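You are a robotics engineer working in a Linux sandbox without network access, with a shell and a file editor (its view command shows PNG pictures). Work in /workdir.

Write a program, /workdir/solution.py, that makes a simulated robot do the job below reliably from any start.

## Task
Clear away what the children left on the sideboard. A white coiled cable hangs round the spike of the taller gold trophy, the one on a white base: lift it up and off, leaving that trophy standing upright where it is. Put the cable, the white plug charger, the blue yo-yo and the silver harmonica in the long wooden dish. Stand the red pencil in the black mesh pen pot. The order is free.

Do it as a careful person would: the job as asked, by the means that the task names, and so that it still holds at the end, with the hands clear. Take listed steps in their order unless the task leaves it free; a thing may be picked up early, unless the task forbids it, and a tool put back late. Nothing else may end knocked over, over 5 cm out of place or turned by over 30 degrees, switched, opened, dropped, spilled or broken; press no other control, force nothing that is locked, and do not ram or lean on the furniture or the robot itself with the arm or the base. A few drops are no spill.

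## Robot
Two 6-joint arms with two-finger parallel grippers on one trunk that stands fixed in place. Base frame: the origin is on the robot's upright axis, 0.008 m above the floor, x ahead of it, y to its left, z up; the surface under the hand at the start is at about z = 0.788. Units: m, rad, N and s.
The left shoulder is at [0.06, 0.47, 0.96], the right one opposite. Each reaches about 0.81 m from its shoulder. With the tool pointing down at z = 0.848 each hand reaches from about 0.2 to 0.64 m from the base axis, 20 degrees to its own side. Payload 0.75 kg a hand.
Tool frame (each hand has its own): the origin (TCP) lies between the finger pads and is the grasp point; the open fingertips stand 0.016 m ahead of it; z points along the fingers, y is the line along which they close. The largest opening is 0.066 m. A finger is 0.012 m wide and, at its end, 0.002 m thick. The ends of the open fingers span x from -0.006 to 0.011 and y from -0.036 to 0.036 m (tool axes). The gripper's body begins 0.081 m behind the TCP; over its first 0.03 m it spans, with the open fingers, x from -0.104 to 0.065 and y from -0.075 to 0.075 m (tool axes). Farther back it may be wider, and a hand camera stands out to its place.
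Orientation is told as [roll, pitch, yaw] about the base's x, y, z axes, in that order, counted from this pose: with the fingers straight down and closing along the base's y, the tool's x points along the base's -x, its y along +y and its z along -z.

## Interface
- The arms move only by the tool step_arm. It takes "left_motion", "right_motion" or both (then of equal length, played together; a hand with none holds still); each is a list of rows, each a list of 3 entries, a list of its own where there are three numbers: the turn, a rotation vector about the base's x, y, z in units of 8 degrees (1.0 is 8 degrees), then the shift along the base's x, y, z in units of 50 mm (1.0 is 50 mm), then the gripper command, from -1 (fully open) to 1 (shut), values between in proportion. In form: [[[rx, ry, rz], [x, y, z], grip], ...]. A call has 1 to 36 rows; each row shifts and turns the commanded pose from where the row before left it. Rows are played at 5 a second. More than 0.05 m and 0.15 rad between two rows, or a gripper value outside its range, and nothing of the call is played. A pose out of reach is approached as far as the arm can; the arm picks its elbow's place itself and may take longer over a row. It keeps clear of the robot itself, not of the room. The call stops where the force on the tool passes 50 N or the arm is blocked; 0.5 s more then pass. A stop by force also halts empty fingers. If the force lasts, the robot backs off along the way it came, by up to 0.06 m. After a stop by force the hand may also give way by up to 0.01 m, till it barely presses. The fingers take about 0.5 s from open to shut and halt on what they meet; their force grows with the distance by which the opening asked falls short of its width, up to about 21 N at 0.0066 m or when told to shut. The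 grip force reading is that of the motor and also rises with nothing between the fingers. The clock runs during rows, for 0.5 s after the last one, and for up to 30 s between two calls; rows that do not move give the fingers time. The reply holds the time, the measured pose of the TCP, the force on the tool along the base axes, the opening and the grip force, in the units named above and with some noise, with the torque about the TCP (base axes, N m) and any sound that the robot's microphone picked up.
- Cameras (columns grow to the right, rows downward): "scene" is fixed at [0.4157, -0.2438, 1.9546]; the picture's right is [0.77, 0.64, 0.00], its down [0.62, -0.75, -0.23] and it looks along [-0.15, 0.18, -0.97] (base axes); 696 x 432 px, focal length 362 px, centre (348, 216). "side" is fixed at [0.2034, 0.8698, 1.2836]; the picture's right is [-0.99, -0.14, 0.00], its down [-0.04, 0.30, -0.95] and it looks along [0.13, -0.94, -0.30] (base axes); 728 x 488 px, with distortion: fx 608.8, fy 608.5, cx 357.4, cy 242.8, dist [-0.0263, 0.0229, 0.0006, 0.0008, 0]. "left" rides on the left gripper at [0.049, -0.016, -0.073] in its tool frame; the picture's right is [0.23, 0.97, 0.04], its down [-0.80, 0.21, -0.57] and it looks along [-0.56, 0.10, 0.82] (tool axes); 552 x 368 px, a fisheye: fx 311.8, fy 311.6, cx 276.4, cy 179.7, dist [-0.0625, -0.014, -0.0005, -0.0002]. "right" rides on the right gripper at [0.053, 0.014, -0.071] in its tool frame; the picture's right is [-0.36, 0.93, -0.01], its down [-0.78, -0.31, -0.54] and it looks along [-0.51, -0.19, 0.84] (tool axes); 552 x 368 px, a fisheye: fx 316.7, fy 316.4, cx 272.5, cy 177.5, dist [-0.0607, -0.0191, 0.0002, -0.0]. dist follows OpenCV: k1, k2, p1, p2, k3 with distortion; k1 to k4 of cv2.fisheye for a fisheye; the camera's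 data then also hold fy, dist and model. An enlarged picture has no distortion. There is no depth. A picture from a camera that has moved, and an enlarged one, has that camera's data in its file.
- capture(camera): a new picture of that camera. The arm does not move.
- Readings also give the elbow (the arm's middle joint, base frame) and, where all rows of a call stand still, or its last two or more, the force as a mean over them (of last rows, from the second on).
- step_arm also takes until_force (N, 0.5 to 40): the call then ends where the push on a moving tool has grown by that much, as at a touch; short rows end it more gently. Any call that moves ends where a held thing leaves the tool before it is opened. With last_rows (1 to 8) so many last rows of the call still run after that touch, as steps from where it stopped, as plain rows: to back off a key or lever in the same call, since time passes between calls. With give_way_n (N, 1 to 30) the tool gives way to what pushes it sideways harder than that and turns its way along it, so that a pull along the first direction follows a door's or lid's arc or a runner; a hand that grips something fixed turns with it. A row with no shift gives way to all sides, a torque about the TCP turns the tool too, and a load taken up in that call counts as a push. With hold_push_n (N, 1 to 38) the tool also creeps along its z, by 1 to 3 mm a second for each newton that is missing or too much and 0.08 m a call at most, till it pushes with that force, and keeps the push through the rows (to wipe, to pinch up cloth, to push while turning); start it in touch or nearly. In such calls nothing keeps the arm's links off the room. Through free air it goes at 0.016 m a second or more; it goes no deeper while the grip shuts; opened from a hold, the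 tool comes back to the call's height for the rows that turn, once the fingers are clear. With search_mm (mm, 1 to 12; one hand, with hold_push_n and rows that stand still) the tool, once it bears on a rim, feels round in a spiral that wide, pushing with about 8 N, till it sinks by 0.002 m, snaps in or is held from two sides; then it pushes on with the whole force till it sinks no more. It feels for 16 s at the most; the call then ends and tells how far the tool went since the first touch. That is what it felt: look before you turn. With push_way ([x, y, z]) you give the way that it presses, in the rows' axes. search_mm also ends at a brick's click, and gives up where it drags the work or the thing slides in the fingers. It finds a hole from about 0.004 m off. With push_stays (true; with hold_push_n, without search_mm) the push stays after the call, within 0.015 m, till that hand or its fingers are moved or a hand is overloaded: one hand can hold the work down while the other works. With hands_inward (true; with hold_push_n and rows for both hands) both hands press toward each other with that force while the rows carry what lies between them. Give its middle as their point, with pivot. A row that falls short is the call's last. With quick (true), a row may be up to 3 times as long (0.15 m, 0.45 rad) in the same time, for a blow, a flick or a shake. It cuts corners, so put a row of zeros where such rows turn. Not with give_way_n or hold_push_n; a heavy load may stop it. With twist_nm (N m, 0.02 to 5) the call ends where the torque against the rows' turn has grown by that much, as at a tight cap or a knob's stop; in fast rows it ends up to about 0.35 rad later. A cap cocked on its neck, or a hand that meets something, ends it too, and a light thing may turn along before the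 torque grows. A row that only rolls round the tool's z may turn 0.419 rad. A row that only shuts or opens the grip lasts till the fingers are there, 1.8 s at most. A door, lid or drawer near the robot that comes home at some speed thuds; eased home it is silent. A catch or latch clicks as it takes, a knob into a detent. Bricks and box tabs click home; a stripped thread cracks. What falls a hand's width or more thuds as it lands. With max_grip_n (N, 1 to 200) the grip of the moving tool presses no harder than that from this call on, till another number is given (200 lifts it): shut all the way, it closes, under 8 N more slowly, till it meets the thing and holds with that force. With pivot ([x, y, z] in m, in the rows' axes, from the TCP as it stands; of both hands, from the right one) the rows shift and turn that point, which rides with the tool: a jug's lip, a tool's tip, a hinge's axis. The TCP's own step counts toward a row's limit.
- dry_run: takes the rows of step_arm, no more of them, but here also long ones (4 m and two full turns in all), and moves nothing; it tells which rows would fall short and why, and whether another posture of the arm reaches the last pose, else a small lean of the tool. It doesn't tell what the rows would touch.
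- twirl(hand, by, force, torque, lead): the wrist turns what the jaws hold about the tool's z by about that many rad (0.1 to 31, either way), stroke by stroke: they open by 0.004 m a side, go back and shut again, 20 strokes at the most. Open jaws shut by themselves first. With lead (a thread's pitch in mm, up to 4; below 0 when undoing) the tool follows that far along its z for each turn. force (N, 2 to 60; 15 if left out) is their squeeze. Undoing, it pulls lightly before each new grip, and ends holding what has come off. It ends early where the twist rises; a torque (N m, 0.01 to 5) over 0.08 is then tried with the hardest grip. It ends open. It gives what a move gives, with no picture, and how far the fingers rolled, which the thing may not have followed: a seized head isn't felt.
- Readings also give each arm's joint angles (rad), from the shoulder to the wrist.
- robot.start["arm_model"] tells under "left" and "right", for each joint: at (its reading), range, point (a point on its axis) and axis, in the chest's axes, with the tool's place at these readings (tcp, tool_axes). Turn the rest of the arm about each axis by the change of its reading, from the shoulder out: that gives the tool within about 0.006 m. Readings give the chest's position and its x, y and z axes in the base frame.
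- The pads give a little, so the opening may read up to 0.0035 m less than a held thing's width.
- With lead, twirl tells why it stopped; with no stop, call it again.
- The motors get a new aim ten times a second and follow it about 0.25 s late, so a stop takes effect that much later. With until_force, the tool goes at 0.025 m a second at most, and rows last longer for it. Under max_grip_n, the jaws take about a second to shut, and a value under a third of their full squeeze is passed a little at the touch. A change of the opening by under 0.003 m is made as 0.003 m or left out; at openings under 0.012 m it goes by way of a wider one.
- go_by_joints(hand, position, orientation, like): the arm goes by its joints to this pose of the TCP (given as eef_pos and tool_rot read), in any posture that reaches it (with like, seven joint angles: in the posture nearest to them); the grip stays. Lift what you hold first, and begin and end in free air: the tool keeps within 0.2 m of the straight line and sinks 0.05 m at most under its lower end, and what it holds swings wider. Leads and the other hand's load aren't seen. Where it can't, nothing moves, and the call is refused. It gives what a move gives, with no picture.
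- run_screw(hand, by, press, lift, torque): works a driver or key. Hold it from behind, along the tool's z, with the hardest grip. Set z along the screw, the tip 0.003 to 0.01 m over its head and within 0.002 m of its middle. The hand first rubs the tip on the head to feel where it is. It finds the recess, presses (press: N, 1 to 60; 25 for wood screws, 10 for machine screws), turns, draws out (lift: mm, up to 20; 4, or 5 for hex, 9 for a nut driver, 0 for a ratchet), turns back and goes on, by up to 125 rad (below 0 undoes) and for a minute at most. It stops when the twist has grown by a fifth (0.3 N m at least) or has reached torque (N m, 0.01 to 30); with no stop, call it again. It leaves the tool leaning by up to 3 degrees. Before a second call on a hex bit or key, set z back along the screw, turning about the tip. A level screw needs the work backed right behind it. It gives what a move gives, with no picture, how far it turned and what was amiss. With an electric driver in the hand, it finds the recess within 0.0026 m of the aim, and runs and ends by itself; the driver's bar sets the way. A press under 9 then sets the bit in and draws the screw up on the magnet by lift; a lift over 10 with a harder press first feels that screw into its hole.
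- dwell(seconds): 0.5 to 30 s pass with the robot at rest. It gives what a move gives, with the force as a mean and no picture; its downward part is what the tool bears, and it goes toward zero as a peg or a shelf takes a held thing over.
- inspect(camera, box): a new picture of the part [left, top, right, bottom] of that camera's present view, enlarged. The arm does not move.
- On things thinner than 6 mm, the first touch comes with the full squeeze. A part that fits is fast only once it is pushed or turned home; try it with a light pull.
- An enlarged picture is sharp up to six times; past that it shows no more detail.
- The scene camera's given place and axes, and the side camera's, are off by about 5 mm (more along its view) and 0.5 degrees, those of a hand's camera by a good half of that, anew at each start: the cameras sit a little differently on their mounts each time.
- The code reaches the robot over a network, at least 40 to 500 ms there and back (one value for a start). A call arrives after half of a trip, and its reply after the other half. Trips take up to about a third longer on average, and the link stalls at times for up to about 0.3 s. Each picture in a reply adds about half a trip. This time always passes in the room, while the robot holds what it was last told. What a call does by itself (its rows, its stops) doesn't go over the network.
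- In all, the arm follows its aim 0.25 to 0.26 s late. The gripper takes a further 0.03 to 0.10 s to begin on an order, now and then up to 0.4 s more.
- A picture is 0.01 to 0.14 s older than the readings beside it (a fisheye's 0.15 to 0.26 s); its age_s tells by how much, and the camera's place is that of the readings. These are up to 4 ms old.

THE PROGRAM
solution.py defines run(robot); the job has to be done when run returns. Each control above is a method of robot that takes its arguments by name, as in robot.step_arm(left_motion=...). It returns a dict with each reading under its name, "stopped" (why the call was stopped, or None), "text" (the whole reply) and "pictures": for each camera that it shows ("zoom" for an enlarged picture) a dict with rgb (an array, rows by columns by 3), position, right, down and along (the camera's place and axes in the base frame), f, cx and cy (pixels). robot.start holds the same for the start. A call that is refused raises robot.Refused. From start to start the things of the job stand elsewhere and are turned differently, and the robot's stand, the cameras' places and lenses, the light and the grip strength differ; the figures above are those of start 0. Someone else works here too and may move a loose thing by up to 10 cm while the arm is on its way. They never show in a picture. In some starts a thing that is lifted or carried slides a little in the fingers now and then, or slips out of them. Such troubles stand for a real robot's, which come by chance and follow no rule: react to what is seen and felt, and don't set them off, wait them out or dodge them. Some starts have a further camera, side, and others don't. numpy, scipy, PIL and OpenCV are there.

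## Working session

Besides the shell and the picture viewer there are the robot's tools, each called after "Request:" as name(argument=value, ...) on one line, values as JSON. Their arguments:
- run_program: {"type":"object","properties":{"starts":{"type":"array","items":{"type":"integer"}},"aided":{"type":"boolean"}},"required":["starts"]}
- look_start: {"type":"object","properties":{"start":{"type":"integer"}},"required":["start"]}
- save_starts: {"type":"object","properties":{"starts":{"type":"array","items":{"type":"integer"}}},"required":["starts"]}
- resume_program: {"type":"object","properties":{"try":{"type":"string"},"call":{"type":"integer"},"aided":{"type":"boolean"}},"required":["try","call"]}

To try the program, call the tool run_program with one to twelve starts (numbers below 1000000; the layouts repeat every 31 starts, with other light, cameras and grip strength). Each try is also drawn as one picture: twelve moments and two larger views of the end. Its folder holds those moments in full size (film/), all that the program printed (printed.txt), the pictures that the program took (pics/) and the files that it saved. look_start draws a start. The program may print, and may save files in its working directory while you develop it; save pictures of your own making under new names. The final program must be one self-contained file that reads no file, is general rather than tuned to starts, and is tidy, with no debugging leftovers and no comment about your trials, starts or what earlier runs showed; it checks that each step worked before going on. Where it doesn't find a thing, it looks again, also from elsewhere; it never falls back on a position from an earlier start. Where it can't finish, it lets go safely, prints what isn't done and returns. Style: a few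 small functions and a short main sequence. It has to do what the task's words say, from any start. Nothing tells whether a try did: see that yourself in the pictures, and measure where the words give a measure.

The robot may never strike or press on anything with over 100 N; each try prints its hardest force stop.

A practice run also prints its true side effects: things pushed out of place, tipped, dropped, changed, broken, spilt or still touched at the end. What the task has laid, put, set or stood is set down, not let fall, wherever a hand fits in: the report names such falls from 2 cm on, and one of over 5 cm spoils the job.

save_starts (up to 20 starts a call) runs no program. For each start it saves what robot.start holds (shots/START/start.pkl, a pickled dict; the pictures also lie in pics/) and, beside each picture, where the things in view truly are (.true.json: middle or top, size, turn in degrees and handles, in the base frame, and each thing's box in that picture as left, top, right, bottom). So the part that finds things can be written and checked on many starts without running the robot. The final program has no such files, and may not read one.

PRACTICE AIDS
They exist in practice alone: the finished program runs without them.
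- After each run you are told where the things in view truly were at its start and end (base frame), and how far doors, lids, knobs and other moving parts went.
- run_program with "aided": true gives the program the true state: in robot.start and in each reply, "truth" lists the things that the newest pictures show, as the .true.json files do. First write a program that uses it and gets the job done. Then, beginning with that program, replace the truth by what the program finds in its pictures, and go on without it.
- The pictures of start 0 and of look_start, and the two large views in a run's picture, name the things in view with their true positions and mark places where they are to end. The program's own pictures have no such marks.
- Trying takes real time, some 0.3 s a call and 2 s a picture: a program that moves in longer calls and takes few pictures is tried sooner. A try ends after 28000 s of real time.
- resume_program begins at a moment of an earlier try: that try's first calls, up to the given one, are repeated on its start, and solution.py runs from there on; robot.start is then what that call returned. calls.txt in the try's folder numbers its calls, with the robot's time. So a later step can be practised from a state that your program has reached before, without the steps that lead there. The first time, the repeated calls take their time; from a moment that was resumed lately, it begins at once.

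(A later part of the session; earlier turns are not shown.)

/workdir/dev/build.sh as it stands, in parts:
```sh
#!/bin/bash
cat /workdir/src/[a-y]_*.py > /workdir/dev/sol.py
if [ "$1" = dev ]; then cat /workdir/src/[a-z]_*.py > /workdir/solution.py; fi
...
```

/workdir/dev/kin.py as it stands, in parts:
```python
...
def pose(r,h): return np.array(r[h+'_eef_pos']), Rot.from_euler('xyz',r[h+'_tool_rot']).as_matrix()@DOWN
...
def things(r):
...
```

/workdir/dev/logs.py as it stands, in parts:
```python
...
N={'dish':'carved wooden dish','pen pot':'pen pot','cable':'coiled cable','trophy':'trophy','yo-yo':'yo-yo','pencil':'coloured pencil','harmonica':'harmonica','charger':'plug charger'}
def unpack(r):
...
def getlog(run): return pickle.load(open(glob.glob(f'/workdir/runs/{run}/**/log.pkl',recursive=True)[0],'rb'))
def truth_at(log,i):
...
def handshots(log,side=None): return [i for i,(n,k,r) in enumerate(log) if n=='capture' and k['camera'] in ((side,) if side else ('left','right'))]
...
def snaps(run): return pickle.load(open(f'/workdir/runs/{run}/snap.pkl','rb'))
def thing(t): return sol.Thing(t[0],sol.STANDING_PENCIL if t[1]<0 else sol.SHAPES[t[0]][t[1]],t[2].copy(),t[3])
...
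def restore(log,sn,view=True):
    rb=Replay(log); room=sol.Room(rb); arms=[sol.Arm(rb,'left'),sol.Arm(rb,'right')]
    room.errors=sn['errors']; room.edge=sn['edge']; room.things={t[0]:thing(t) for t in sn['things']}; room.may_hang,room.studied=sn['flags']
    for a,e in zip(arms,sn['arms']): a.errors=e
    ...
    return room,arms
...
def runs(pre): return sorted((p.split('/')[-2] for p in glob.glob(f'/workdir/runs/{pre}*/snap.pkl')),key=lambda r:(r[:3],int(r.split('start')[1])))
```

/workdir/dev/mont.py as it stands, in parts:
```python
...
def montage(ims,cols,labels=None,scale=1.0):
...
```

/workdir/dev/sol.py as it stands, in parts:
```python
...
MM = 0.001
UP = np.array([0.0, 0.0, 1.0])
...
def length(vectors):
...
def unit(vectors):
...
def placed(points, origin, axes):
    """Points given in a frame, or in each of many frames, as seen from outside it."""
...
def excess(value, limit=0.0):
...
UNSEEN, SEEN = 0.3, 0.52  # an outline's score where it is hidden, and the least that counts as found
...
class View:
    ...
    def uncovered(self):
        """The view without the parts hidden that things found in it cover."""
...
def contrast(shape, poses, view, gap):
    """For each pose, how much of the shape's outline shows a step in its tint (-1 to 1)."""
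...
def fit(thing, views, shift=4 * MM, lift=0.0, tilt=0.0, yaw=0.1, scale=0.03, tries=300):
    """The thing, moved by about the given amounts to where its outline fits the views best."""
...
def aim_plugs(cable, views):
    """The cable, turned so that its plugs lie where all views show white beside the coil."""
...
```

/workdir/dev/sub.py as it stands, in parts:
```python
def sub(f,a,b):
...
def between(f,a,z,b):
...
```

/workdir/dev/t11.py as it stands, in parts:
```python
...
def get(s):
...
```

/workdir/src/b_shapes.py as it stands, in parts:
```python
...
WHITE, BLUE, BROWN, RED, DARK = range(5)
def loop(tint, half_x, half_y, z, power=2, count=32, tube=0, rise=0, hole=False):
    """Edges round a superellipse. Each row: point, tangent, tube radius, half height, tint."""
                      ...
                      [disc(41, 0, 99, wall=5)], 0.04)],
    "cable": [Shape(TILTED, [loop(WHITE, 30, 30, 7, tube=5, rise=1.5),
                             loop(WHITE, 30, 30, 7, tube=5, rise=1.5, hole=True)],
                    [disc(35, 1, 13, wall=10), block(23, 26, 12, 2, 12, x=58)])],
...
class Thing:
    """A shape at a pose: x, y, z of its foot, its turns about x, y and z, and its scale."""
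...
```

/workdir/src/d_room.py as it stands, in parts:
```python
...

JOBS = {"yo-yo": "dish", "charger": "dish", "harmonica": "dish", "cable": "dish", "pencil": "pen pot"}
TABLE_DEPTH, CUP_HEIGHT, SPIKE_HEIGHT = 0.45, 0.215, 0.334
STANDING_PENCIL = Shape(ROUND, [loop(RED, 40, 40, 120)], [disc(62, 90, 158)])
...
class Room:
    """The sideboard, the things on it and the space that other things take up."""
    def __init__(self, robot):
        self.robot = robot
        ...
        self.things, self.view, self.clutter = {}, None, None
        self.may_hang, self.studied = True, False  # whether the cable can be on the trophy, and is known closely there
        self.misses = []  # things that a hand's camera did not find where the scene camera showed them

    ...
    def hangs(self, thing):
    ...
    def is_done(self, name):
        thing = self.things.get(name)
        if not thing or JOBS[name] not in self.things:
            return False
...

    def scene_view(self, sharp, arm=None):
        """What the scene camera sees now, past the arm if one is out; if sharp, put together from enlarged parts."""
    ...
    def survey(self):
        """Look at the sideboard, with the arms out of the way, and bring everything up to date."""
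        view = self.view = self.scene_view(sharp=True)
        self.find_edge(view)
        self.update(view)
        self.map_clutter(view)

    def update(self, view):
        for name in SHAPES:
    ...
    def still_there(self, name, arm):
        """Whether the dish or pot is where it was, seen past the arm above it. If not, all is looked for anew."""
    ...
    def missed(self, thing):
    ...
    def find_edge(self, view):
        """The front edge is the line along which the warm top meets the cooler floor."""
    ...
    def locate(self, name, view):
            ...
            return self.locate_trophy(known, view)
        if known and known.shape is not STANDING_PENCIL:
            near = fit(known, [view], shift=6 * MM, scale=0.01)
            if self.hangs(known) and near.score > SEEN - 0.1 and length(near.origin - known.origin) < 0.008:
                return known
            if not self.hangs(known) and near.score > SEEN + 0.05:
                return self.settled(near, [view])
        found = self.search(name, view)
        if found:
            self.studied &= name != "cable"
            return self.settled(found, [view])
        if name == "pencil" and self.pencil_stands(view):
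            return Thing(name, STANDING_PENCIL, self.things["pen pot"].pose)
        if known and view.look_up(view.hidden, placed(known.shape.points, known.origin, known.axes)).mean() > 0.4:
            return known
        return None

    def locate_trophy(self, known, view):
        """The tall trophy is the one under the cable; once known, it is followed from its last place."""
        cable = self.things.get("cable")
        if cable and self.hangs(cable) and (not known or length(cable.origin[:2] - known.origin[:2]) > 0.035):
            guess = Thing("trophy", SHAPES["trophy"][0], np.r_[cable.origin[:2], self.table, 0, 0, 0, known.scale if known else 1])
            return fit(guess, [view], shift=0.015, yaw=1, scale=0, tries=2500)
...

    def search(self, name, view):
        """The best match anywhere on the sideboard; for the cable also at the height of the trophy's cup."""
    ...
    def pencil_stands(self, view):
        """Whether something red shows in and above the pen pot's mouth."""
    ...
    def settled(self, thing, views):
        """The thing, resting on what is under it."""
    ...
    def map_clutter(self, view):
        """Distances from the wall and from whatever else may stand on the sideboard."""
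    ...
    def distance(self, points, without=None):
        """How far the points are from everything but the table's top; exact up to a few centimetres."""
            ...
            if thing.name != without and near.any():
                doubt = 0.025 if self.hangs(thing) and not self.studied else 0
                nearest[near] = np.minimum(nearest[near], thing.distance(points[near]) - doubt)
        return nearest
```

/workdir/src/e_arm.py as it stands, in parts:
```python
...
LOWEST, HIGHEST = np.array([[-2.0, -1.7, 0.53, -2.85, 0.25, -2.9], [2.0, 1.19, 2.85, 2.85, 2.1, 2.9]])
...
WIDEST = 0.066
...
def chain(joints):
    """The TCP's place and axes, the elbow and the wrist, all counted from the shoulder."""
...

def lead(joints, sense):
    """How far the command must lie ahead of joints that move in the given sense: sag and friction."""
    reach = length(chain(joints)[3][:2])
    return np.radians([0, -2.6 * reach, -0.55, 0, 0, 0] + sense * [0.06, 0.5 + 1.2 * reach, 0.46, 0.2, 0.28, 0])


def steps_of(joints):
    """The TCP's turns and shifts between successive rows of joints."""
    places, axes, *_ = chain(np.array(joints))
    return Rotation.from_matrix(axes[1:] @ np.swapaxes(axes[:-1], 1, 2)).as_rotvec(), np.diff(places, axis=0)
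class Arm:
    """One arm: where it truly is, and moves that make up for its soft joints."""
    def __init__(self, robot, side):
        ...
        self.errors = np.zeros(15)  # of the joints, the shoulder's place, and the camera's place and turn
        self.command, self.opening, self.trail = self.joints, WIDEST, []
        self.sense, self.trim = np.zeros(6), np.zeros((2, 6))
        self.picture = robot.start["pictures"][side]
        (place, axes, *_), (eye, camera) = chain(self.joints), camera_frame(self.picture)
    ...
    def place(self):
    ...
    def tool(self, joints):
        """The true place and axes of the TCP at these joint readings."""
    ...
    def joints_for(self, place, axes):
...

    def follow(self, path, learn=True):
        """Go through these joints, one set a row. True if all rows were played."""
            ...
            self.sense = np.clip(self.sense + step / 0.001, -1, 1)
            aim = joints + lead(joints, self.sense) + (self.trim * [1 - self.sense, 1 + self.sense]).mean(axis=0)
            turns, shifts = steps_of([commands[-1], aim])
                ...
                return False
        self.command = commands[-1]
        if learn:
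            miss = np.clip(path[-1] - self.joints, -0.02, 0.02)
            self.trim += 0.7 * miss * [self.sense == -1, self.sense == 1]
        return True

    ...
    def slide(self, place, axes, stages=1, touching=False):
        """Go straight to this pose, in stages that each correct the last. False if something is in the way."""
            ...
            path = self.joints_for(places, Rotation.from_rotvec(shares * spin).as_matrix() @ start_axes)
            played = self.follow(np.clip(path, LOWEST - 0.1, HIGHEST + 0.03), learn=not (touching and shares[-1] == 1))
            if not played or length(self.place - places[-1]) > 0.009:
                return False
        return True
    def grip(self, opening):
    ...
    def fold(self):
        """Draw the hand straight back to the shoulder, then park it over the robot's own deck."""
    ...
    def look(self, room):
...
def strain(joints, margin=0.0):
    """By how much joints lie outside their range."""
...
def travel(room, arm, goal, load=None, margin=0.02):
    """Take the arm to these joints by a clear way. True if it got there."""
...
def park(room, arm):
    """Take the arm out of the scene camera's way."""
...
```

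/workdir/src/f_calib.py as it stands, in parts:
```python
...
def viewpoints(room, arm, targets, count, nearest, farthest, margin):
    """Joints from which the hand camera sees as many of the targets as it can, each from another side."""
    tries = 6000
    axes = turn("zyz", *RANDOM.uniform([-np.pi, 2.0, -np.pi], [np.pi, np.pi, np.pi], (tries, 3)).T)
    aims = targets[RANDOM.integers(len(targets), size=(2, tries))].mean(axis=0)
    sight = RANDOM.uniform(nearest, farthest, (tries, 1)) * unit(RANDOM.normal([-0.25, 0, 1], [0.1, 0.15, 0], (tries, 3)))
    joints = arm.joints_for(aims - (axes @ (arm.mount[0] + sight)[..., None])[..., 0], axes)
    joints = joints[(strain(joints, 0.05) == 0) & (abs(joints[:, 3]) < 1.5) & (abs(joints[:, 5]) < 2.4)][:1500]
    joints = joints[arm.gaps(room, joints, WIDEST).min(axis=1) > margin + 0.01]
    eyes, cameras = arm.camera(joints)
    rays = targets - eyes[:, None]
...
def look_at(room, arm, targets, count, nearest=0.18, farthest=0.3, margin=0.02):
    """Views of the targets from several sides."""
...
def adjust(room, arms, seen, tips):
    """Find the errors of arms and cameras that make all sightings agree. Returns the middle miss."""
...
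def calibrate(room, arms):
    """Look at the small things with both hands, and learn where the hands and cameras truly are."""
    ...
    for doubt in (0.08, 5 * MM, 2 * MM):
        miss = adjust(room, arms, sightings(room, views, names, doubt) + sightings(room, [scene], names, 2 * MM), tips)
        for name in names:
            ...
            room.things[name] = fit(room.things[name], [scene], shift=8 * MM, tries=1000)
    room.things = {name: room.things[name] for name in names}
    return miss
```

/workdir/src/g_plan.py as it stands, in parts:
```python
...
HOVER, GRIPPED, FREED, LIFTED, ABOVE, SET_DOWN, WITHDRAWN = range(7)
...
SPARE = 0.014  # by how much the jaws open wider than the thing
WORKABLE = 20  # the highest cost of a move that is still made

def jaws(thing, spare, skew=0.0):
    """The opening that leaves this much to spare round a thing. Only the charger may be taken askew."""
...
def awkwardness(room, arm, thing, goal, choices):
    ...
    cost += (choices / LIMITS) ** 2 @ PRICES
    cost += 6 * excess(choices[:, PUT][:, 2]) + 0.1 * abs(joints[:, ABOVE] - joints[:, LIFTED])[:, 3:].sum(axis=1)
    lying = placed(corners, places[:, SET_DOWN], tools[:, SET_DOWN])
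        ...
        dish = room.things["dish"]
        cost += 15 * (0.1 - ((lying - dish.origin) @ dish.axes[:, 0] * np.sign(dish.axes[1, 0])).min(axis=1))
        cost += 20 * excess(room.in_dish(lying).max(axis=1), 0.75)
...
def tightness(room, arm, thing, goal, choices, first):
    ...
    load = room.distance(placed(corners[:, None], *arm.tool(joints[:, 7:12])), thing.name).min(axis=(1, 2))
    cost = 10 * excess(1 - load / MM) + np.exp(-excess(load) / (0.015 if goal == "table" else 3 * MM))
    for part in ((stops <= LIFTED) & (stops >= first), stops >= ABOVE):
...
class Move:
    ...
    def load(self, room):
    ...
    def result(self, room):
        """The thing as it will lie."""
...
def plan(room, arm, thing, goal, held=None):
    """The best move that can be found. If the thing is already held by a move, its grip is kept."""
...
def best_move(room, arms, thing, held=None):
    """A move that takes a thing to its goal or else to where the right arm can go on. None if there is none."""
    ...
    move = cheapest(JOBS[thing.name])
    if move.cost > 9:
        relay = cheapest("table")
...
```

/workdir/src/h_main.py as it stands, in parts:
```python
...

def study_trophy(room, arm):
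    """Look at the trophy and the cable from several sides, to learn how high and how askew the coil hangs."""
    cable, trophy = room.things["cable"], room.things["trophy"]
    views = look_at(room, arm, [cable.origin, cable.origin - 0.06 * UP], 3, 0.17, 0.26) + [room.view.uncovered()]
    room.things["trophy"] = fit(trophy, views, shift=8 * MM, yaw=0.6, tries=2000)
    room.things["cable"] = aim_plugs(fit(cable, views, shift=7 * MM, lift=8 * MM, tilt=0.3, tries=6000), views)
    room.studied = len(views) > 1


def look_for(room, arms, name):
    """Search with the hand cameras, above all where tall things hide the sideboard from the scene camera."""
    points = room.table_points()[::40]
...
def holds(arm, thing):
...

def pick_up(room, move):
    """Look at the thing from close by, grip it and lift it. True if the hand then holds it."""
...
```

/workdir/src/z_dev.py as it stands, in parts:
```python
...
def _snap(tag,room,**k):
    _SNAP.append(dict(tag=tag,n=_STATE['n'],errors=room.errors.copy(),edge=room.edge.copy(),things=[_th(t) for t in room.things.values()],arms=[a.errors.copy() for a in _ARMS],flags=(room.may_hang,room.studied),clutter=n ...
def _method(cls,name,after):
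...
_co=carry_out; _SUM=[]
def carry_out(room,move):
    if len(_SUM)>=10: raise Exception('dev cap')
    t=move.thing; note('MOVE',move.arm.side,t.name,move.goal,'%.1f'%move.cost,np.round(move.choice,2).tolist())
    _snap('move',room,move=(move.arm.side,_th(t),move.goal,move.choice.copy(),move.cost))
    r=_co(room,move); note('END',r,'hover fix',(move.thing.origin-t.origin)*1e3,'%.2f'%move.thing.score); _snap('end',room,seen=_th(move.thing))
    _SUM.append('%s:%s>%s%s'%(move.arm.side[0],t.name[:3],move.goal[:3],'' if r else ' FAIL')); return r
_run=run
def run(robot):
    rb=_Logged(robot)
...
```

View /workdir/view/m1.png

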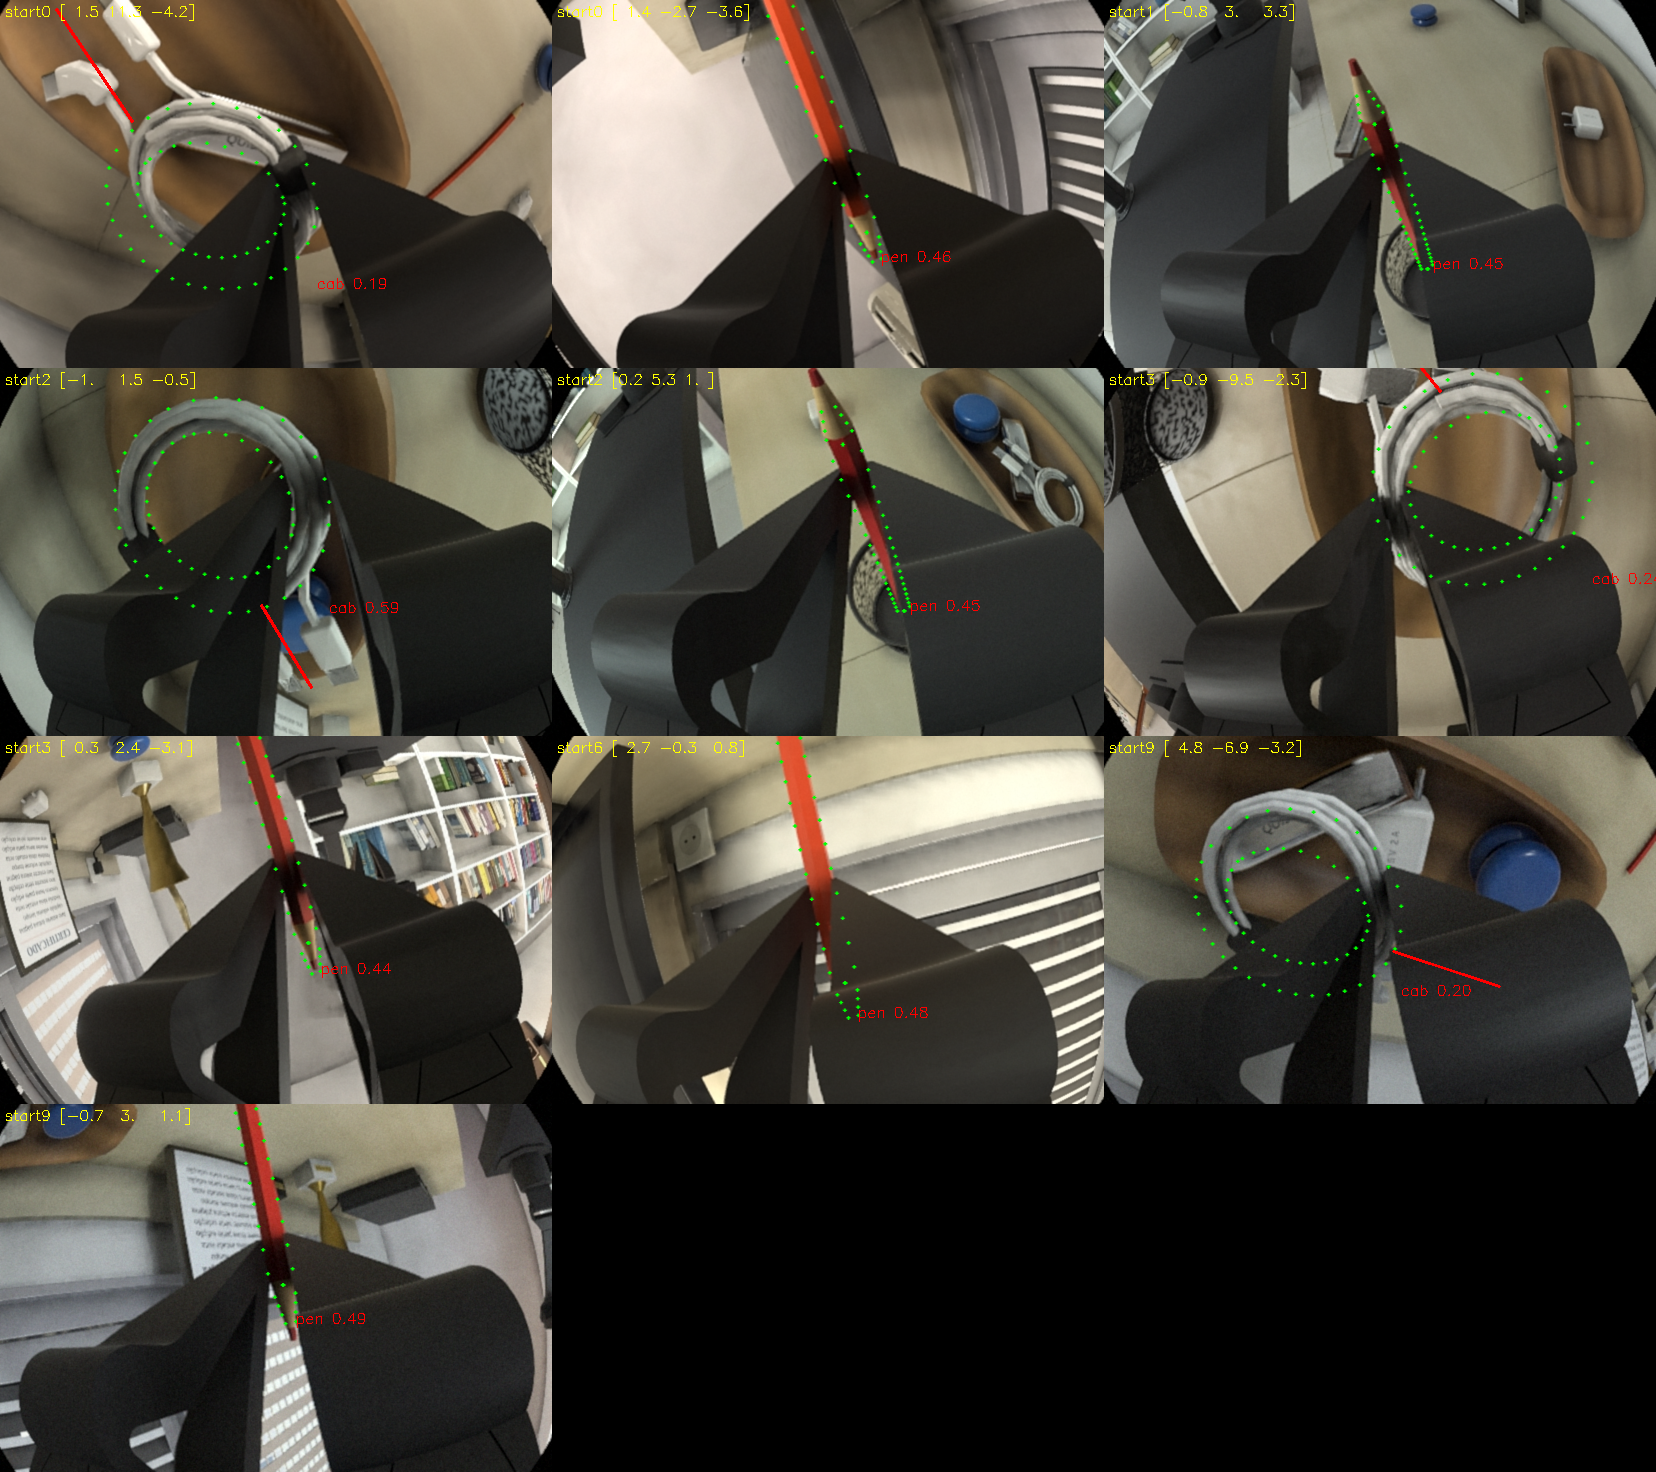

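```bash
cd /workdir/dev && cp -r ../src /tmp/src_v1 && cat > /tmp/e1.py <<'E'
import sys; sys.path.insert(0,'/workdir/dev')
from sub import *
# --- arm
between('e_arm.py','def lead(','def steps_of','''def lead(joints, sense):
    """How far the command must lie ahead of joints that move in the given sense: sag and friction."""
    _, axes, elbow, wrist = chain(joints * [0, 1, 1, 1, 1, 1])
    on_shoulder, on_elbow = wrist[0] + 0.05 * axes[0, 2], wrist[0] - elbow[0] + 0.07 * axes[0, 2]
    friction = [0.18, 0.15 + 2.1 * on_shoulder, 0.43, 0.24, 0.2, 0.2]
    return np.radians(sense * friction - [0, 2.95 * on_shoulder, 1.3 * on_elbow, 0, 0, 0])


''')
sub('e_arm.py','''        self.command, self.opening, self.trail = self.joints, WIDEST, []
        self.sense, self.trim = np.zeros(6), np.zeros((2, 6))
''','''        self.command, self.sense, self.opening, self.trail = self.joints, np.zeros(6), WIDEST, []
''')
sub('e_arm.py','''joints + lead(joints, self.sense) + (self.trim * [1 - self.sense, 1 + self.sense]).mean(axis=0)''','joints + lead(joints, self.sense)')
sub('e_arm.py','''        self.command = commands[-1]
        if learn:
            miss = np.clip(path[-1] - self.joints, -0.02, 0.02)
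            self.trim += 0.7 * miss * [self.sense == -1, self.sense == 1]
''','''        # Rows are relative, so a miss in free air tells that the command lies elsewhere than it was thought to.
        miss = np.clip(self.joints - path[-1], -0.02, 0.02) * (abs(self.sense) == 1)
        self.command = commands[-1] + (0 if touching else 0.5) * miss
''')
sub('e_arm.py','def follow(self, path, learn=True):','def follow(self, path, touching=False):')
sub('e_arm.py','''            played = self.follow(np.clip(path, LOWEST - 0.1, HIGHEST + 0.03), learn=not (touching and shares[-1] == 1))
            if not played or length(self.place - places[-1]) > 0.009:
''','''            may_touch = touching and shares[-1] == 1
            played = self.follow(np.clip(path, LOWEST - 0.1, HIGHEST + 0.03), may_touch)
            if not played or length(self.place - places[-1]) > (0.009 if may_touch else 0.014):
''')
# --- shapes
sub('b_shapes.py','''[loop(WHITE, 30, 30, 7, tube=5, rise=1.5),
                             loop(WHITE, 30, 30, 7, tube=5, rise=1.5, hole=True)]''','''[loop(WHITE, 30, 30, 7, tube=4.3, rise=2.2),
                             loop(WHITE, 30, 30, 7, tube=4.3, rise=2.2, hole=True)]''')
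# --- views
sub('f_calib.py','[-np.pi, 2.0, -np.pi]','[-np.pi, 1.5, -np.pi]')
sub('f_calib.py','tries = 6000','tries = 20000')
sub('f_calib.py','''    joints = arm.joints_for(aims - (axes @ (arm.mount[0] + sight)[..., None])[..., 0], axes)
    joints = joints[(strain(joints, 0.05) == 0) & (abs(joints[:, 3]) < 1.5) & (abs(joints[:, 5]) < 2.4)][:1500]
''','''    joints = arm.joints_for(aims - (axes @ (arm.mount[0] + sight)[..., None])[..., 0], axes)
    from_above = (axes[:, 2] * unit(sight)).sum(axis=1) < -0.6
    joints = joints[from_above & (strain(joints, 0.05) == 0) & (abs(joints[:, 3]) < 1.5)][:1500]
''')
sub('f_calib.py','''        miss = adjust(''','''        adjust(''')
sub('f_calib.py','''for name in names}
    return miss
''','''for name in names}
''')
# --- room
sub('d_room.py','''{"yo-yo": "dish", "charger": "dish", "harmonica": "dish", "cable": "dish", "pencil": "pen pot"}''','''{"cable": "dish", "harmonica": "dish", "charger": "dish", "yo-yo": "dish", "pencil": "pen pot"}''')
sub('d_room.py','''        self.may_hang, self.studied = True, False  # whether the cable can be on the trophy, and is known closely there
''','''        self.may_hang = True  # whether the cable can still be on the trophy
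''')
sub('d_room.py','''        view = self.view = self.scene_view(sharp=True)
        self.find_edge(view)
        self.update(view)
        self.map_clutter(view)
''','''        view = self.scene_view(sharp=True)
        self.find_edge(view)
        self.update(view)
        self.map_clutter(view)
        self.view = view
''')
between('d_room.py','''        if known and known.shape is not STANDING_PENCIL:''','''    def locate_trophy''','''        if known and known.shape is not STANDING_PENCIL:
            near = fit(known, [view], shift=6 * MM, scale=0.01)
            if near.score > SEEN + 0.05:
                return self.settled(near, [view])
        found = self.search(name, view)
        if found and not (self.is_done(name) and self.was_there(found)):
            return self.settled(found, [view])
        if name == "pencil":
            return Thing(name, STANDING_PENCIL, self.things["pen pot"].pose) if self.pencil_stands(view) else None
        return known if known and self.may_be_there(known, view) else None

    def was_there(self, match):
        """Whether the match already showed in the last survey, while the thing itself was elsewhere."""
        return contrast(match.shape, match.pose[None], self.view.uncovered(), 2.2 * MM)[0] > match.score - 0.15

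    def may_be_there(self, thing, view):
        """Whether a thing whose outline isn't seen is largely hidden, or shows in part among others in the dish."""
        tint = view.tint(placed(thing.scale * thing.shape.points, thing.origin, thing.axes), thing.shape.tints)
        return (np.isnan(tint) | (tint > 0) & self.is_done(thing.name)).mean() > 0.35

''')
sub('d_room.py','''        if not thing or JOBS[name] not in self.things:''','''        if not thing or JOBS.get(name) not in self.things:''')
sub('d_room.py','''                doubt = 0.025 if self.hangs(thing) and not self.studied else 0
                nearest[near] = np.minimum(nearest[near], thing.distance(points[near]) - doubt)
''','''                nearest[near] = np.minimum(nearest[near], thing.distance(points[near]) - 0.02 * self.hangs(thing))
''')
# --- plan
sub('g_plan.py','''    cost += 6 * excess(choices''','''    cost += (1 + tools[:, [HOVER, ABOVE], 2] @ arm.mount[1][:, 2]).sum(axis=1)  # the camera should look down
    cost += 8 * excess(choices''')
sub('g_plan.py','cost += 15 * (0.1 -','cost += 12 * (0.1 -')
sub('g_plan.py','''10 * excess(1 - load / MM) + np.exp(-excess(load) / (0.015 if goal == "table" else 3 * MM))''','''10 * excess(1 - load / MM) + 2 * np.exp(-excess(load) / (0.015 if goal == "table" else 3 * MM))''')
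sub('g_plan.py','if move.cost > 9:','if move.cost > 10:')
sub('g_plan.py','WORKABLE = 20','WORKABLE = 24')
# --- main
between('h_main.py','def study_trophy','def look_for','''def study_trophy(room, arm):
    """Look at the trophy from several sides, to learn how high and how askew the coil hangs. True if it is seen."""
    cable, trophy = room.things["cable"], room.things["trophy"]
    close = look_at(room, arm, [cable.origin, cable.origin - 0.06 * UP], 3, 0.15, 0.26)
    views = [room.view.uncovered(), *close]
    room.things["trophy"] = fit(trophy, views, shift=8 * MM, yaw=0.6, tries=2000)
    room.things["cable"] = cable = aim_plugs(fit(cable, views, shift=7 * MM, lift=8 * MM, tilt=0.3, tries=6000), views)
    return any(contrast(cable.shape, cable.pose[None], view, 2.2 * MM)[0] > SEEN - 0.1 for view in close)


''')
between('h_main.py','def pick_up',None,'''def is_in_place(room, move):
    """Look at the thing from close by and correct its place. False if it isn't where it was expected."""
    if room.hangs(move.thing):
        return room.still_there("trophy", move.arm)
    seen = fit(move.thing, [move.arm.look(room)], scale=0.005)
    if seen.score < SEEN - 0.07 or length(seen.origin - move.thing.origin) > 0.014:
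        room.missed(move.thing)
        return False
    move.thing = seen
    return True


def pick_up(room, move):
    """Grip the thing and lift it. True if the hand then holds it."""
    arm = move.arm
    arm.grip(WIDEST)
    if not travel(room, arm, arm.joints_for(*move.poses(room)[HOVER])) or not is_in_place(room, move):
        return False
    poses, opening = move.poses(room), jaws(move.thing, SPARE, move.choice[4])
    arm.grip(opening)
    if arm.slide(*poses[GRIPPED], stages=4, touching=True):
        arm.grip(0)
        if holds(arm, move.thing):
            arm.slide(*poses[FREED])
            arm.slide(*poses[LIFTED], stages=3 if room.hangs(move.thing) else 1)
            return holds(arm, move.thing)
    arm.grip(opening)
    arm.slide(*poses[HOVER])
    return False


def let_go(arm, place, axes):
    arm.grip(arm.width + SPARE)
    arm.slide(place, axes)


def leave(room, move):
    """Lower the held thing onto whatever is below it, and let go."""
    (place, axes), (name, corners) = move.arm.tool(move.arm.joints), move.load(room)
    places = place - np.arange(0, 0.5, 2 * MM)[:, None] * UP
    corners = placed(corners, places, axes)
    free = np.minimum(room.distance(corners, name), corners[..., 2] - room.table).min(axis=1) > 3 * MM
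    move.arm.slide(places[free.argmin()], axes, stages=6, touching=True)
    let_go(move.arm, place, axes)


def set_down(room, move):
    """Carry the held thing to its place, lower it and let go. If the place is no longer good, choose anew."""
    arm = move.arm
    for attempt in range(5):
        poses = move.poses(room)
        arrived = move.cost < WORKABLE and travel(room, arm, arm.joints_for(*poses[ABOVE]), move.load(room))
        if arrived and (move.goal == "table" or room.still_there(move.goal, arm)):
            arm.slide(*poses[SET_DOWN], stages=4, touching=True)
            if holds(arm, move.thing) and length(arm.place - poses[SET_DOWN][0]) < 0.015:
                let_go(arm, *poses[WITHDRAWN])
                room.things[move.thing.name] = move.result(room)
                return True
            arm.slide(*poses[ABOVE])
        if not holds(arm, move.thing):
            return False
        move = attempt < 2 and best_move(room, [arm], move.thing, move) or plan(room, arm, move.thing, "table", move)
    leave(room, move)
    return False


def next_move(room, arms, name):
    """Find the thing and its goal, looking from elsewhere if need be, and plan its move."""
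    for needed in (name, JOBS[name]):
        if needed not in room.things:
            look_for(room, arms, needed)
        if needed not in room.things:
            return None
    if room.hangs(room.things[name]) and not study_trophy(room, arms[0]):
        return None
    return best_move(room, arms, room.things[name])


def carry_out(room, arms, move):
    """Make the move, with the other arm out of the way. True if the thing was set down."""
    for arm in arms:
        if arm is not move.arm:
            park(room, arm)
    done = pick_up(room, move) and set_down(room, move)
    if done and move.thing.name == "cable":
        room.may_hang = False
    return done


def run(robot):
    room, arms = Room(robot), [Arm(robot, "left"), Arm(robot, "right")]
    for arm in arms:
        arm.fold()
    room.survey()
    calibrate(room, arms)
    room.survey()
    setbacks = dict.fromkeys(JOBS, 0.0)
    while waiting := [name for name in JOBS if not room.is_done(name) and setbacks[name] < 6]:
        name = min(waiting, key=lambda each: setbacks[each] // 2)
        move = next_move(room, arms, name)
        setbacks[name] += 0.3 if move and carry_out(room, arms, move) else 1
        for arm in arms:
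            park(room, arm)
        room.survey()
    for name, goal in JOBS.items():
        if not room.is_done(name):
            print(f"Not done: the {name} is not in the {goal}.")


''')
sub('z_dev.py','flags=(room.may_hang,room.studied)','flags=(room.may_hang,0)')
sub('z_dev.py','def carry_out(room,move):','def carry_out(room,arms,move):')
sub('z_dev.py','r=_co(room,move)','r=_co(room,arms,move)')
sub('z_dev.py','''    if len(_SUM)>=10: raise Exception('dev cap')
''','')
sub('z_dev.py','''_run=run
''','''_nm=next_move; _CNT=[0]
def next_move(room,arms,name):
    _CNT[0]+=1
    if _CNT[0]>13: raise Exception('dev cap')
    m=_nm(room,arms,name)
    if not m: _SUM.append('NOPLAN:'+name[:3]); _snap('noplan',room,name=name)
    return m
_run=run
''')
E
python3 /tmp/e1.py && ./build.sh dev && cat smoke.py && cat t11.py both.sh && cat mkrooms.py
```

```text
import sys,os; sys.path.insert(0,'/workdir'); 
from logs import getlog,unpack,surveys
import solution as S, numpy as np
from scipy.spatial.transform import Rotation as Rot
os.chdir('/tmp')
log=getlog('007_start0'); i=surveys(log)[0]; parts=[unpack(l[2])['pictures']['zoom'] for l in log[i+1:i+12] if l[0]=='inspect']
op=S.overhead_picture; S.overhead_picture=lambda w,p,t:op(w,parts,t)
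class F:
    class Refused(Exception): pass
    def __init__(s): s.start=unpack(log[0][2]); s.r={k:v for k,v in s.start.items() if k!='pictures'}; s.r['text']=''; s.r['stopped']=None; s.n=0
    def step_arm(s,**k):
        for key,rows in k.items():
            if not key.endswith('motion'): continue
            h=key[:-7]; s.r=dict(s.r)
            for w,d,g in rows:
                assert np.linalg.norm(w)*np.radians(8)<=.15 and np.linalg.norm(d)<=1 and abs(g)<=1
                s.r[h+'_eef_pos']=list(np.add(s.r[h+'_eef_pos'],np.multiply(d,.05))); s.r[h+'_tool_rot']=list((Rot.from_rotvec(np.radians(8)*np.array(w))*Rot.from_euler('xyz',s.r[h+'_tool_rot'])).as_euler('xyz')); s.r[h+'_gripper_width']=max((1-g)*.033,.02)
        return s.r
    def dwell(s,**k): return s.r
    def go_by_joints(s,**k): return s.r
    def capture(s,camera):
        s.n+=camera=='scene'
        if s.n>9: raise Exception('enough')
        return dict(text='',pictures={camera:unpack(log[i][2])['pictures']['scene'] if camera=='scene' else s.start['pictures'][camera]})
    def inspect(s,**k): return dict(text='',pictures={'zoom':parts[0]})
S.lead=lambda j,s:0
S.calibrate=lambda *a:0
f=S.fit; S.fit=lambda t,v,**k:(f(t,v,**k) if all('dist' not in x.picture for x in v) else S.replace(t,score=.9))
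S.run(F()); print(open('notes.txt').read()[:3000])
from t7 import *
R=pickle.load(open('/tmp/rooms.pkl','rb'))
def get(s):
    room,th=R[s]; room.things={n:sol.Thing(n,sol.SHAPES[n][k],p.copy()) for n,(k,p) in th.items()}
    class B: start=load(s)
    return room,[sol.Arm(B,'left'),sol.Arm(B,'right')]
if __name__=='__main__':
  for s in map(int,sys.argv[1:]):
    room,arms=get(s); t0=time.time(); line=''
    for n in ('yo-yo','charger','harmonica','cable','pencil'):
        for k in range(2):
            ms=[sol.plan(room,a,room.things[n],sol.JOBS[n]) for a in arms]; m=min(ms,key=lambda m:m.cost)
            if m.cost>10 and k==0: ms+=[sol.plan(room,a,room.things[n],'table') for a in arms]; m=min(ms[2:],key=lambda m:m.cost)
            line+=' |%s '%n[:3]+' '.join('%.0f'%x.cost for x in ms)
            room.things[n]=m.result(room)
            if m.goal!='table': break
    print(s,line,'%.0fs'%(time.time()-t0),flush=True)
#!/bin/bash
export OMP_NUM_THREADS=1; python $1 0 1 2 3 6 8 > /tmp/a.txt 2>&1 & python $1 9 11 13 14 18 28 > /tmp/b.txt 2>&1; wait; cat /tmp/a.txt /tmp/b.txt
from t7 import *
R={}
for s in S:
    room=getroom(s); room.robot=None; room.pic=room.view.picture; room.view=None; R[s]=(room,{n:(sol.SHAPES[n].index(t.shape),t.pose) for n,t in room.things.items()}); room.things={}
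pickle.dump(R,open('/tmp/rooms.pkl','wb'))
```

```bash
cd /workdir/dev && sed -i "s/for n in ('yo-yo','charger','harmonica','cable','pencil'):/for n in sol.JOBS:/" t11.py && sed -i "s/    print(s,line,/    d=room.things['dish']; print('   ',[(n[:3],((room.things[n].origin-d.origin)@d.axes*1e3)[:2].round().tolist(),round(np.degrees(room.things[n].pose[5]-d.pose[5])%360),EX[n]) for n in list(sol.JOBS)[:4]]); print(s,line,/; s/            room.things\[n\]=m.result(room)/            room.things[n]=m.result(room); EX[n]=round(max(m.choice[11],0)*35)/; s/^def get(s):/EX={}\ndef get(s):/" t11.py && sed -i 's/room.may_hang,room.studied=sn/room.may_hang,_=sn/' logs.py && echo "S.study_trophy=lambda *a,f=S.study_trophy:f(*a) or True" > /tmp/x && sed -i 's/^S.run(F())/S.study_trophy=lambda *a,f=S.study_trophy:f(*a) or True\nS.run(F())/' smoke.py && (ls /tmp/rooms.pkl || python3 mkrooms.py) && time python3 smoke.py | cut -c1-200 | grep -v route | head -60; ./both.sh t11.py
```

```text
/tmp/rooms.pkl
455, in survey
    view = self.scene_view(sharp=True)
  File "/workdir/solution.py", line 436, in scene_view
    whole = self.robot.capture(camera="scene")["pictures"]["scene"]
            ~~~~~~~~~~~~~~~~~~^^^^^^^^^^^^^^^^
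  File "/workdir/solution.py", line 1277, in call
    r=getattr(s._r,name)(**kw); s.log.append((name,kw,s._pack(r))); _see(r)
  File "/workdir/dev/smoke.py", line 23, in capture
    if s.n>9: raise Exception('enough')
              ^^^^^^^^^^^^^^^^^^^^^^^^^
Exception: enough

l:cab>tab l:cab>tab l:cab>tab l:cab>tab l:cab>tab l:cab>tab l:cab>tab
[11 0.0] SURVEY  |dish 0.89 5 0 |pen  0.57 8 0 |cabl 0.90 2 16 |trop 0.48 5 -3 |yo-y 0.91 5 -2 |penc 0.90 7 -1 |harm 0.92 5 -2 |char 0.87 6 -1
[18 0.0] SURVEY  |dish 0.89 5 0 |pen  0.57 8 1 |cabl 0.89 2 16 |trop 0.48 5 -3 |yo-y 0.91 5 -2 |penc 0.90 7 -1 |harm 0.91 5 -2 |char 0.87 6 -1
[29 0.0] study_trophy False cpu 0.3
[29 0.0] plan left cable dish 21.8 cpu 1.8
[29 0.0] plan right cable dish 2812.1 cpu 1.7
[29 0.0] plan left cable table 7.7 cpu 1.8
[29 0.0] plan right cable table 2898.9 cpu 1.7
[29 0.0] MOVE left cable table 7.7 [2.15, 0.16, -0.98, -0.22, -0.06, 0.32, -0.23, -0.25, 0.19, -0.24, -0.21, -0.38, 0.16, 0.02, -1.24]
[30 0.0]   grip 66.0 -> 66.0
[35 0.0] still_there trophy True
[36 0.0]   grip 23.7 -> 23.7
[40 0.0]   slide True [-0.  0.  0.] [-0.1  0.8 -1.1] w 23.7
[41 0.0]   grip 0.0 -> 20.0
[42 0.0]   slide True [0. 0. 0.] [-0.1  0.8 -1.1] w 20.0
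[45 0.0]   slide True [-0.  0.  0.] [-0.1  0.8 -1.1] w 20.0
[45 0.0] pick_up True cpu 0.5
[51 0.0]   slide True [ 0. -0. -0.] [-0.1  0.8 -1.1] w 20.0
[52 0.0]   grip 34.0 -> 34.0
[53 0.0]   slide True [-0. -0. -0.] [-0.1  0.8 -1.1] w 34.0
[53 0.0] set_down True cpu 0.3
[53 0.0] END True hover fix [0. 0. 0.] 0.90
[61 0.0] SURVEY  |dish 0.89 5 0 |pen  0.55 7 1 |cabl 0.55 1 147 |trop 0.90 5 -3 |yo-y 0.91 5 -2 |penc 0.90 7 -1 |harm 0.91 5 -2 |char 0.87 6 -1
[61 0.0] plan left cable dish 33.9 cpu 1.7
[61 0.0] plan right cable dish 6726.1 cpu 1.7
[61 0.0] plan left cable table 4.3 cpu 1.7
[61 0.0] plan right cable table 6716.3 cpu 1.7
[61 0.0] MOVE left cable table 4.3 [3.06, -0.18, -0.77, 0.01, 0.0, 0.07, -0.0, -0.05, -0.11, -0.15, -0.24, -0.93, 0.08, -0.08, -1.49]
[62 0.0]   grip 66.0 -> 66.0
[68 0.0]   grip 24.9 -> 24.9
[72 0.0]   slide True [-0.  0. -0.] [-0.1  0.8 -1.1] w 24.9
[73 0.0]   grip 0.0 -> 20.0
[74 0.0]   slide True [ 0. -0.  0.] [-0.1  0.8 -1.1] w 20.0
[75 0.0]   slide True [ 0. -0.  0.] [-0.1  0.8 -1.1] w 20.0
[75 0.0] pick_up True cpu 0.8
[83 0.0]   slide True [0. 0. 0.] [-0.1  0.8 -1.1] w 20.0
[84 0.0]   grip 34.0 -> 34.0
[85 0.0]   slide True [0. 0. 0.] [-0.1  0.8 -1.1] w 34.0
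[85 0.0] set_down True cpu 0.9
[85 0.0] END True hover fix [0. 0. 0.] 0.90
[93 0.0] SURVEY  |dish 0.89 5 0 |pen  0.56 7 1 |cabl 0.55 1 147 |trop 0.90 5 -3 |yo-y 0.91 5 -2 |penc 0.90 7 -1 |harm 0.91 5 -2 |char 0.86 6 -1
[93 0.0] plan left cable dish 29.3 cpu 1.7
[93 0.0] plan right cable dish 6711.3 cpu 1.7
[93 0.0] plan left cable table 4.2 cpu 1.7
[93 0.0] plan right cable table 6715.7 cpu 1.8
[93 0.0] MOVE left cable table 4.2 [-3.26, 0.39, -0.78, -0.03, 0.03, -0.27, -0.26, -0.06, 0.08, -0.08, -0.3, -0.4, 0.05, -0.01, -1.75]
[94 0.0]   grip 66.0 -> 66.0
[99 0.
    [('cab', [61.0, -2.0], 168, 0), ('har', [-53.0, 3.0], 53, 0), ('cha', [59.0, 5.0], 106, 8), ('yo-', [-1.0, -17.0], 243, 3)]
0  |cab 67 2966 5 2954 |cab 58 2 |har 211 4 |cha 64 6 |yo- 16 5 |pen 1179 2 20s
    [('cab', [12.0, -4.0], 168, 0), ('har', [-58.0, -6.0], 33, 0), ('cha', [75.0, -0.0], 183, 6), ('yo-', [80.0, 22.0], 300, 17)]
1  |cab 16 6641 4 6631 |cab 33 3 |har 9 5 |cha 11 76 1 80 |cha 11 5 |yo- 9 1613 |pen 3 2 25s
    [('cab', [60.0, 1.0], 188, 0), ('har', [-40.0, -4.0], 36, 0), ('cha', [72.0, -15.0], 174, 11), ('yo-', [13.0, -6.0], 197, 14)]
2  |cab 23 2256 10 2218 |cab 13 3 |har 8 4 |cha 8 5 |yo- 9 7 |pen 5 2 22s
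    [('cab', [79.0, 9.0], 188, 18), ('har', [-53.0, -1.0], 314, 0), ('cha', [82.0, 18.0], 247, 9), ('yo-', [10.0, 19.0], 329, 9)]
3  |cab 10 353 |har 7 3 |cha 103 70 93 74 |cha 8 5 |yo- 8 5 |pen 3 3 22s
    [('cab', [-14.0, 6.0], 346, 0), ('har', [-53.0, 9.0], 212, 0), ('cha', [65.0, 15.0], 279, 12), ('yo-', [73.0, 21.0], 150, 18)]
6  |cab 19 8166 5 8004 |cab 8 4 |har 255 5 |cha 9 13 |yo- 8 13 |pen 1219 2 21s
    [('cab', [19.0, 1.0], 4, 0), ('har', [-58.0, 1.0], 48, 0), ('cha', [90.0, 3.0], 102, 13), ('yo-', [31.0, 16.0], 233, 11)]
8  |cab 11 11 15 5 |cab 2442 3 |har 8 3 |cha 14 14 7 14 |cha 7 6 |yo- 9 7 |pen 6 3 28s
    [('cab', [62.0, 6.0], 173, 0), ('har', [-64.0, -5.0], 48, 0), ('cha', [87.0, 11.0], 305, 12), ('yo-', [18.0, 1.0], 281, 12)]
9  |cab 582 5690 10 5632 |cab 716 4 |har 375 5 |cha 591 273 7 276 |cha 713 6 |yo- 461 7 |pen 7 4 25s
    [('cab', [-15.0, 9.0], 356, 0), ('har', [-81.0, -3.0], 88, 0), ('cha', [-8.0, 6.0], 300, 5), ('yo-', [56.0, 17.0], 256, 11)]
11  |cab 15 4865 7 4654 |cab 32 4 |har 10 4 |cha 13 124 1 154 |cha 9 6 |yo- 9 7 |pen 3 5 26s
    [('cab', [20.0, 4.0], 359, 0), ('har', [-58.0, 1.0], 226, 0), ('cha', [61.0, 12.0], 104, 13), ('yo-', [33.0, 23.0], 190, 18)]
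13  |cab 1530 657 4 621 |cab 1134 2 |har 596 4 |cha 1461 7 |yo- 813 9 |pen 1547 2 21s
    [('cab', [12.0, 8.0], 2, 0), ('har', [-52.0, 0.0], 113, 0), ('cha', [101.0, 8.0], 301, 12), ('yo-', [33.0, 18.0], 9, 13)]
14  |cab 355 7980 3 7992 |cab 295 3 |har 1884 4 |cha 271 6 |yo- 260 203 1 292 |yo- 351 6 |pen 3482 2 24s
    [('cab', [20.0, 4.0], 349, 0), ('har', [-44.0, 3.0], 46, 0), ('cha', [79.0, -3.0], 79, 10), ('yo-', [29.0, -7.0], 185, 13)]
18  |cab 134 52 12 46 |cab 85 3 |har 89 4 |cha 44 6 |yo- 42 8 |pen 1256 2 21s
    [('cab', [37.0, 17.0], 324, 16), ('har', [-34.0, -0.0], 318, 0), ('cha', [33.0, 11.0], 238, 11), ('yo-', [-75.0, -23.0], 106, 0)]
28  |cab 19 61 13 24 |cab 11 367 |har 11 3 |cha 8 10 |yo- 9 5 |pen 2572 3 21s
real	1m17.018s
user	1m23.109s
sys	0m0.275s
```

```bash
cd /workdir/dev && cat > indish.py <<'E'
from logs import *
for run in [r for p in sys.argv[1:] for r in runs(p)]:
    log=getlog(run); T=truth_at(log,len(log)); SN=snaps(run); room,_=restore(log,SN[-1],False); d=T[N['dish']]; A=room.things['dish'].axes
    line='%s dish %s sc %.2f'%(run[4:],(np.array(d['size'])*1e3).round(),room.things['dish'].scale)
    for n in list(sol.JOBS)[:4]:
        o=T[N[n]]; line+=' |%s %s z %s'%(n[:3],((np.array(o['centre'])-d['centre'])@A*1e3)[:2].round(),((np.array(o['foot_top_z'])-d['foot_top_z'][0])*1e3).round())
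    print(line)
E
python3 indish.py 008; cat > /tmp/v.py <<'E'
import sys; sys.path.insert(0,'/workdir/dev')
from logs import *
ims=[]
for run in ('008_start2','008_start9','008_start3'):
    log=getlog(run); H=handshots(log,'right'); SN=snaps(run)
    I=[max(i for i in handshots(log) if i<=s['n']) for s in SN if s['tag']=='still']
    for i in (I[0],I[len(I)//2],I[-2]): ims.append(list(unpack(log[i][2])['pictures'].values())[0]['rgb'][...,::-1].copy())
cv2.imwrite('/workdir/view/m1.png',montage(ims,3,['']*9))
E
python3 /tmp/v.py
```

```text
Traceback (most recent call last):
  File "/workdir/dev/indish.py", line 6, in <module>
    o=T[N[n]]; line+=' |%s %s z %s'%(n[:3],((np.array(o['centre'])-d['centre'])@A*1e3)[:2].round(),((np.array(o['foot_top_z'])-d['foot_top_z'][0])*1e3).round())
                                                                                                              ~^^^^^^^^^^^^^^
KeyError: 'foot_top_z'
```

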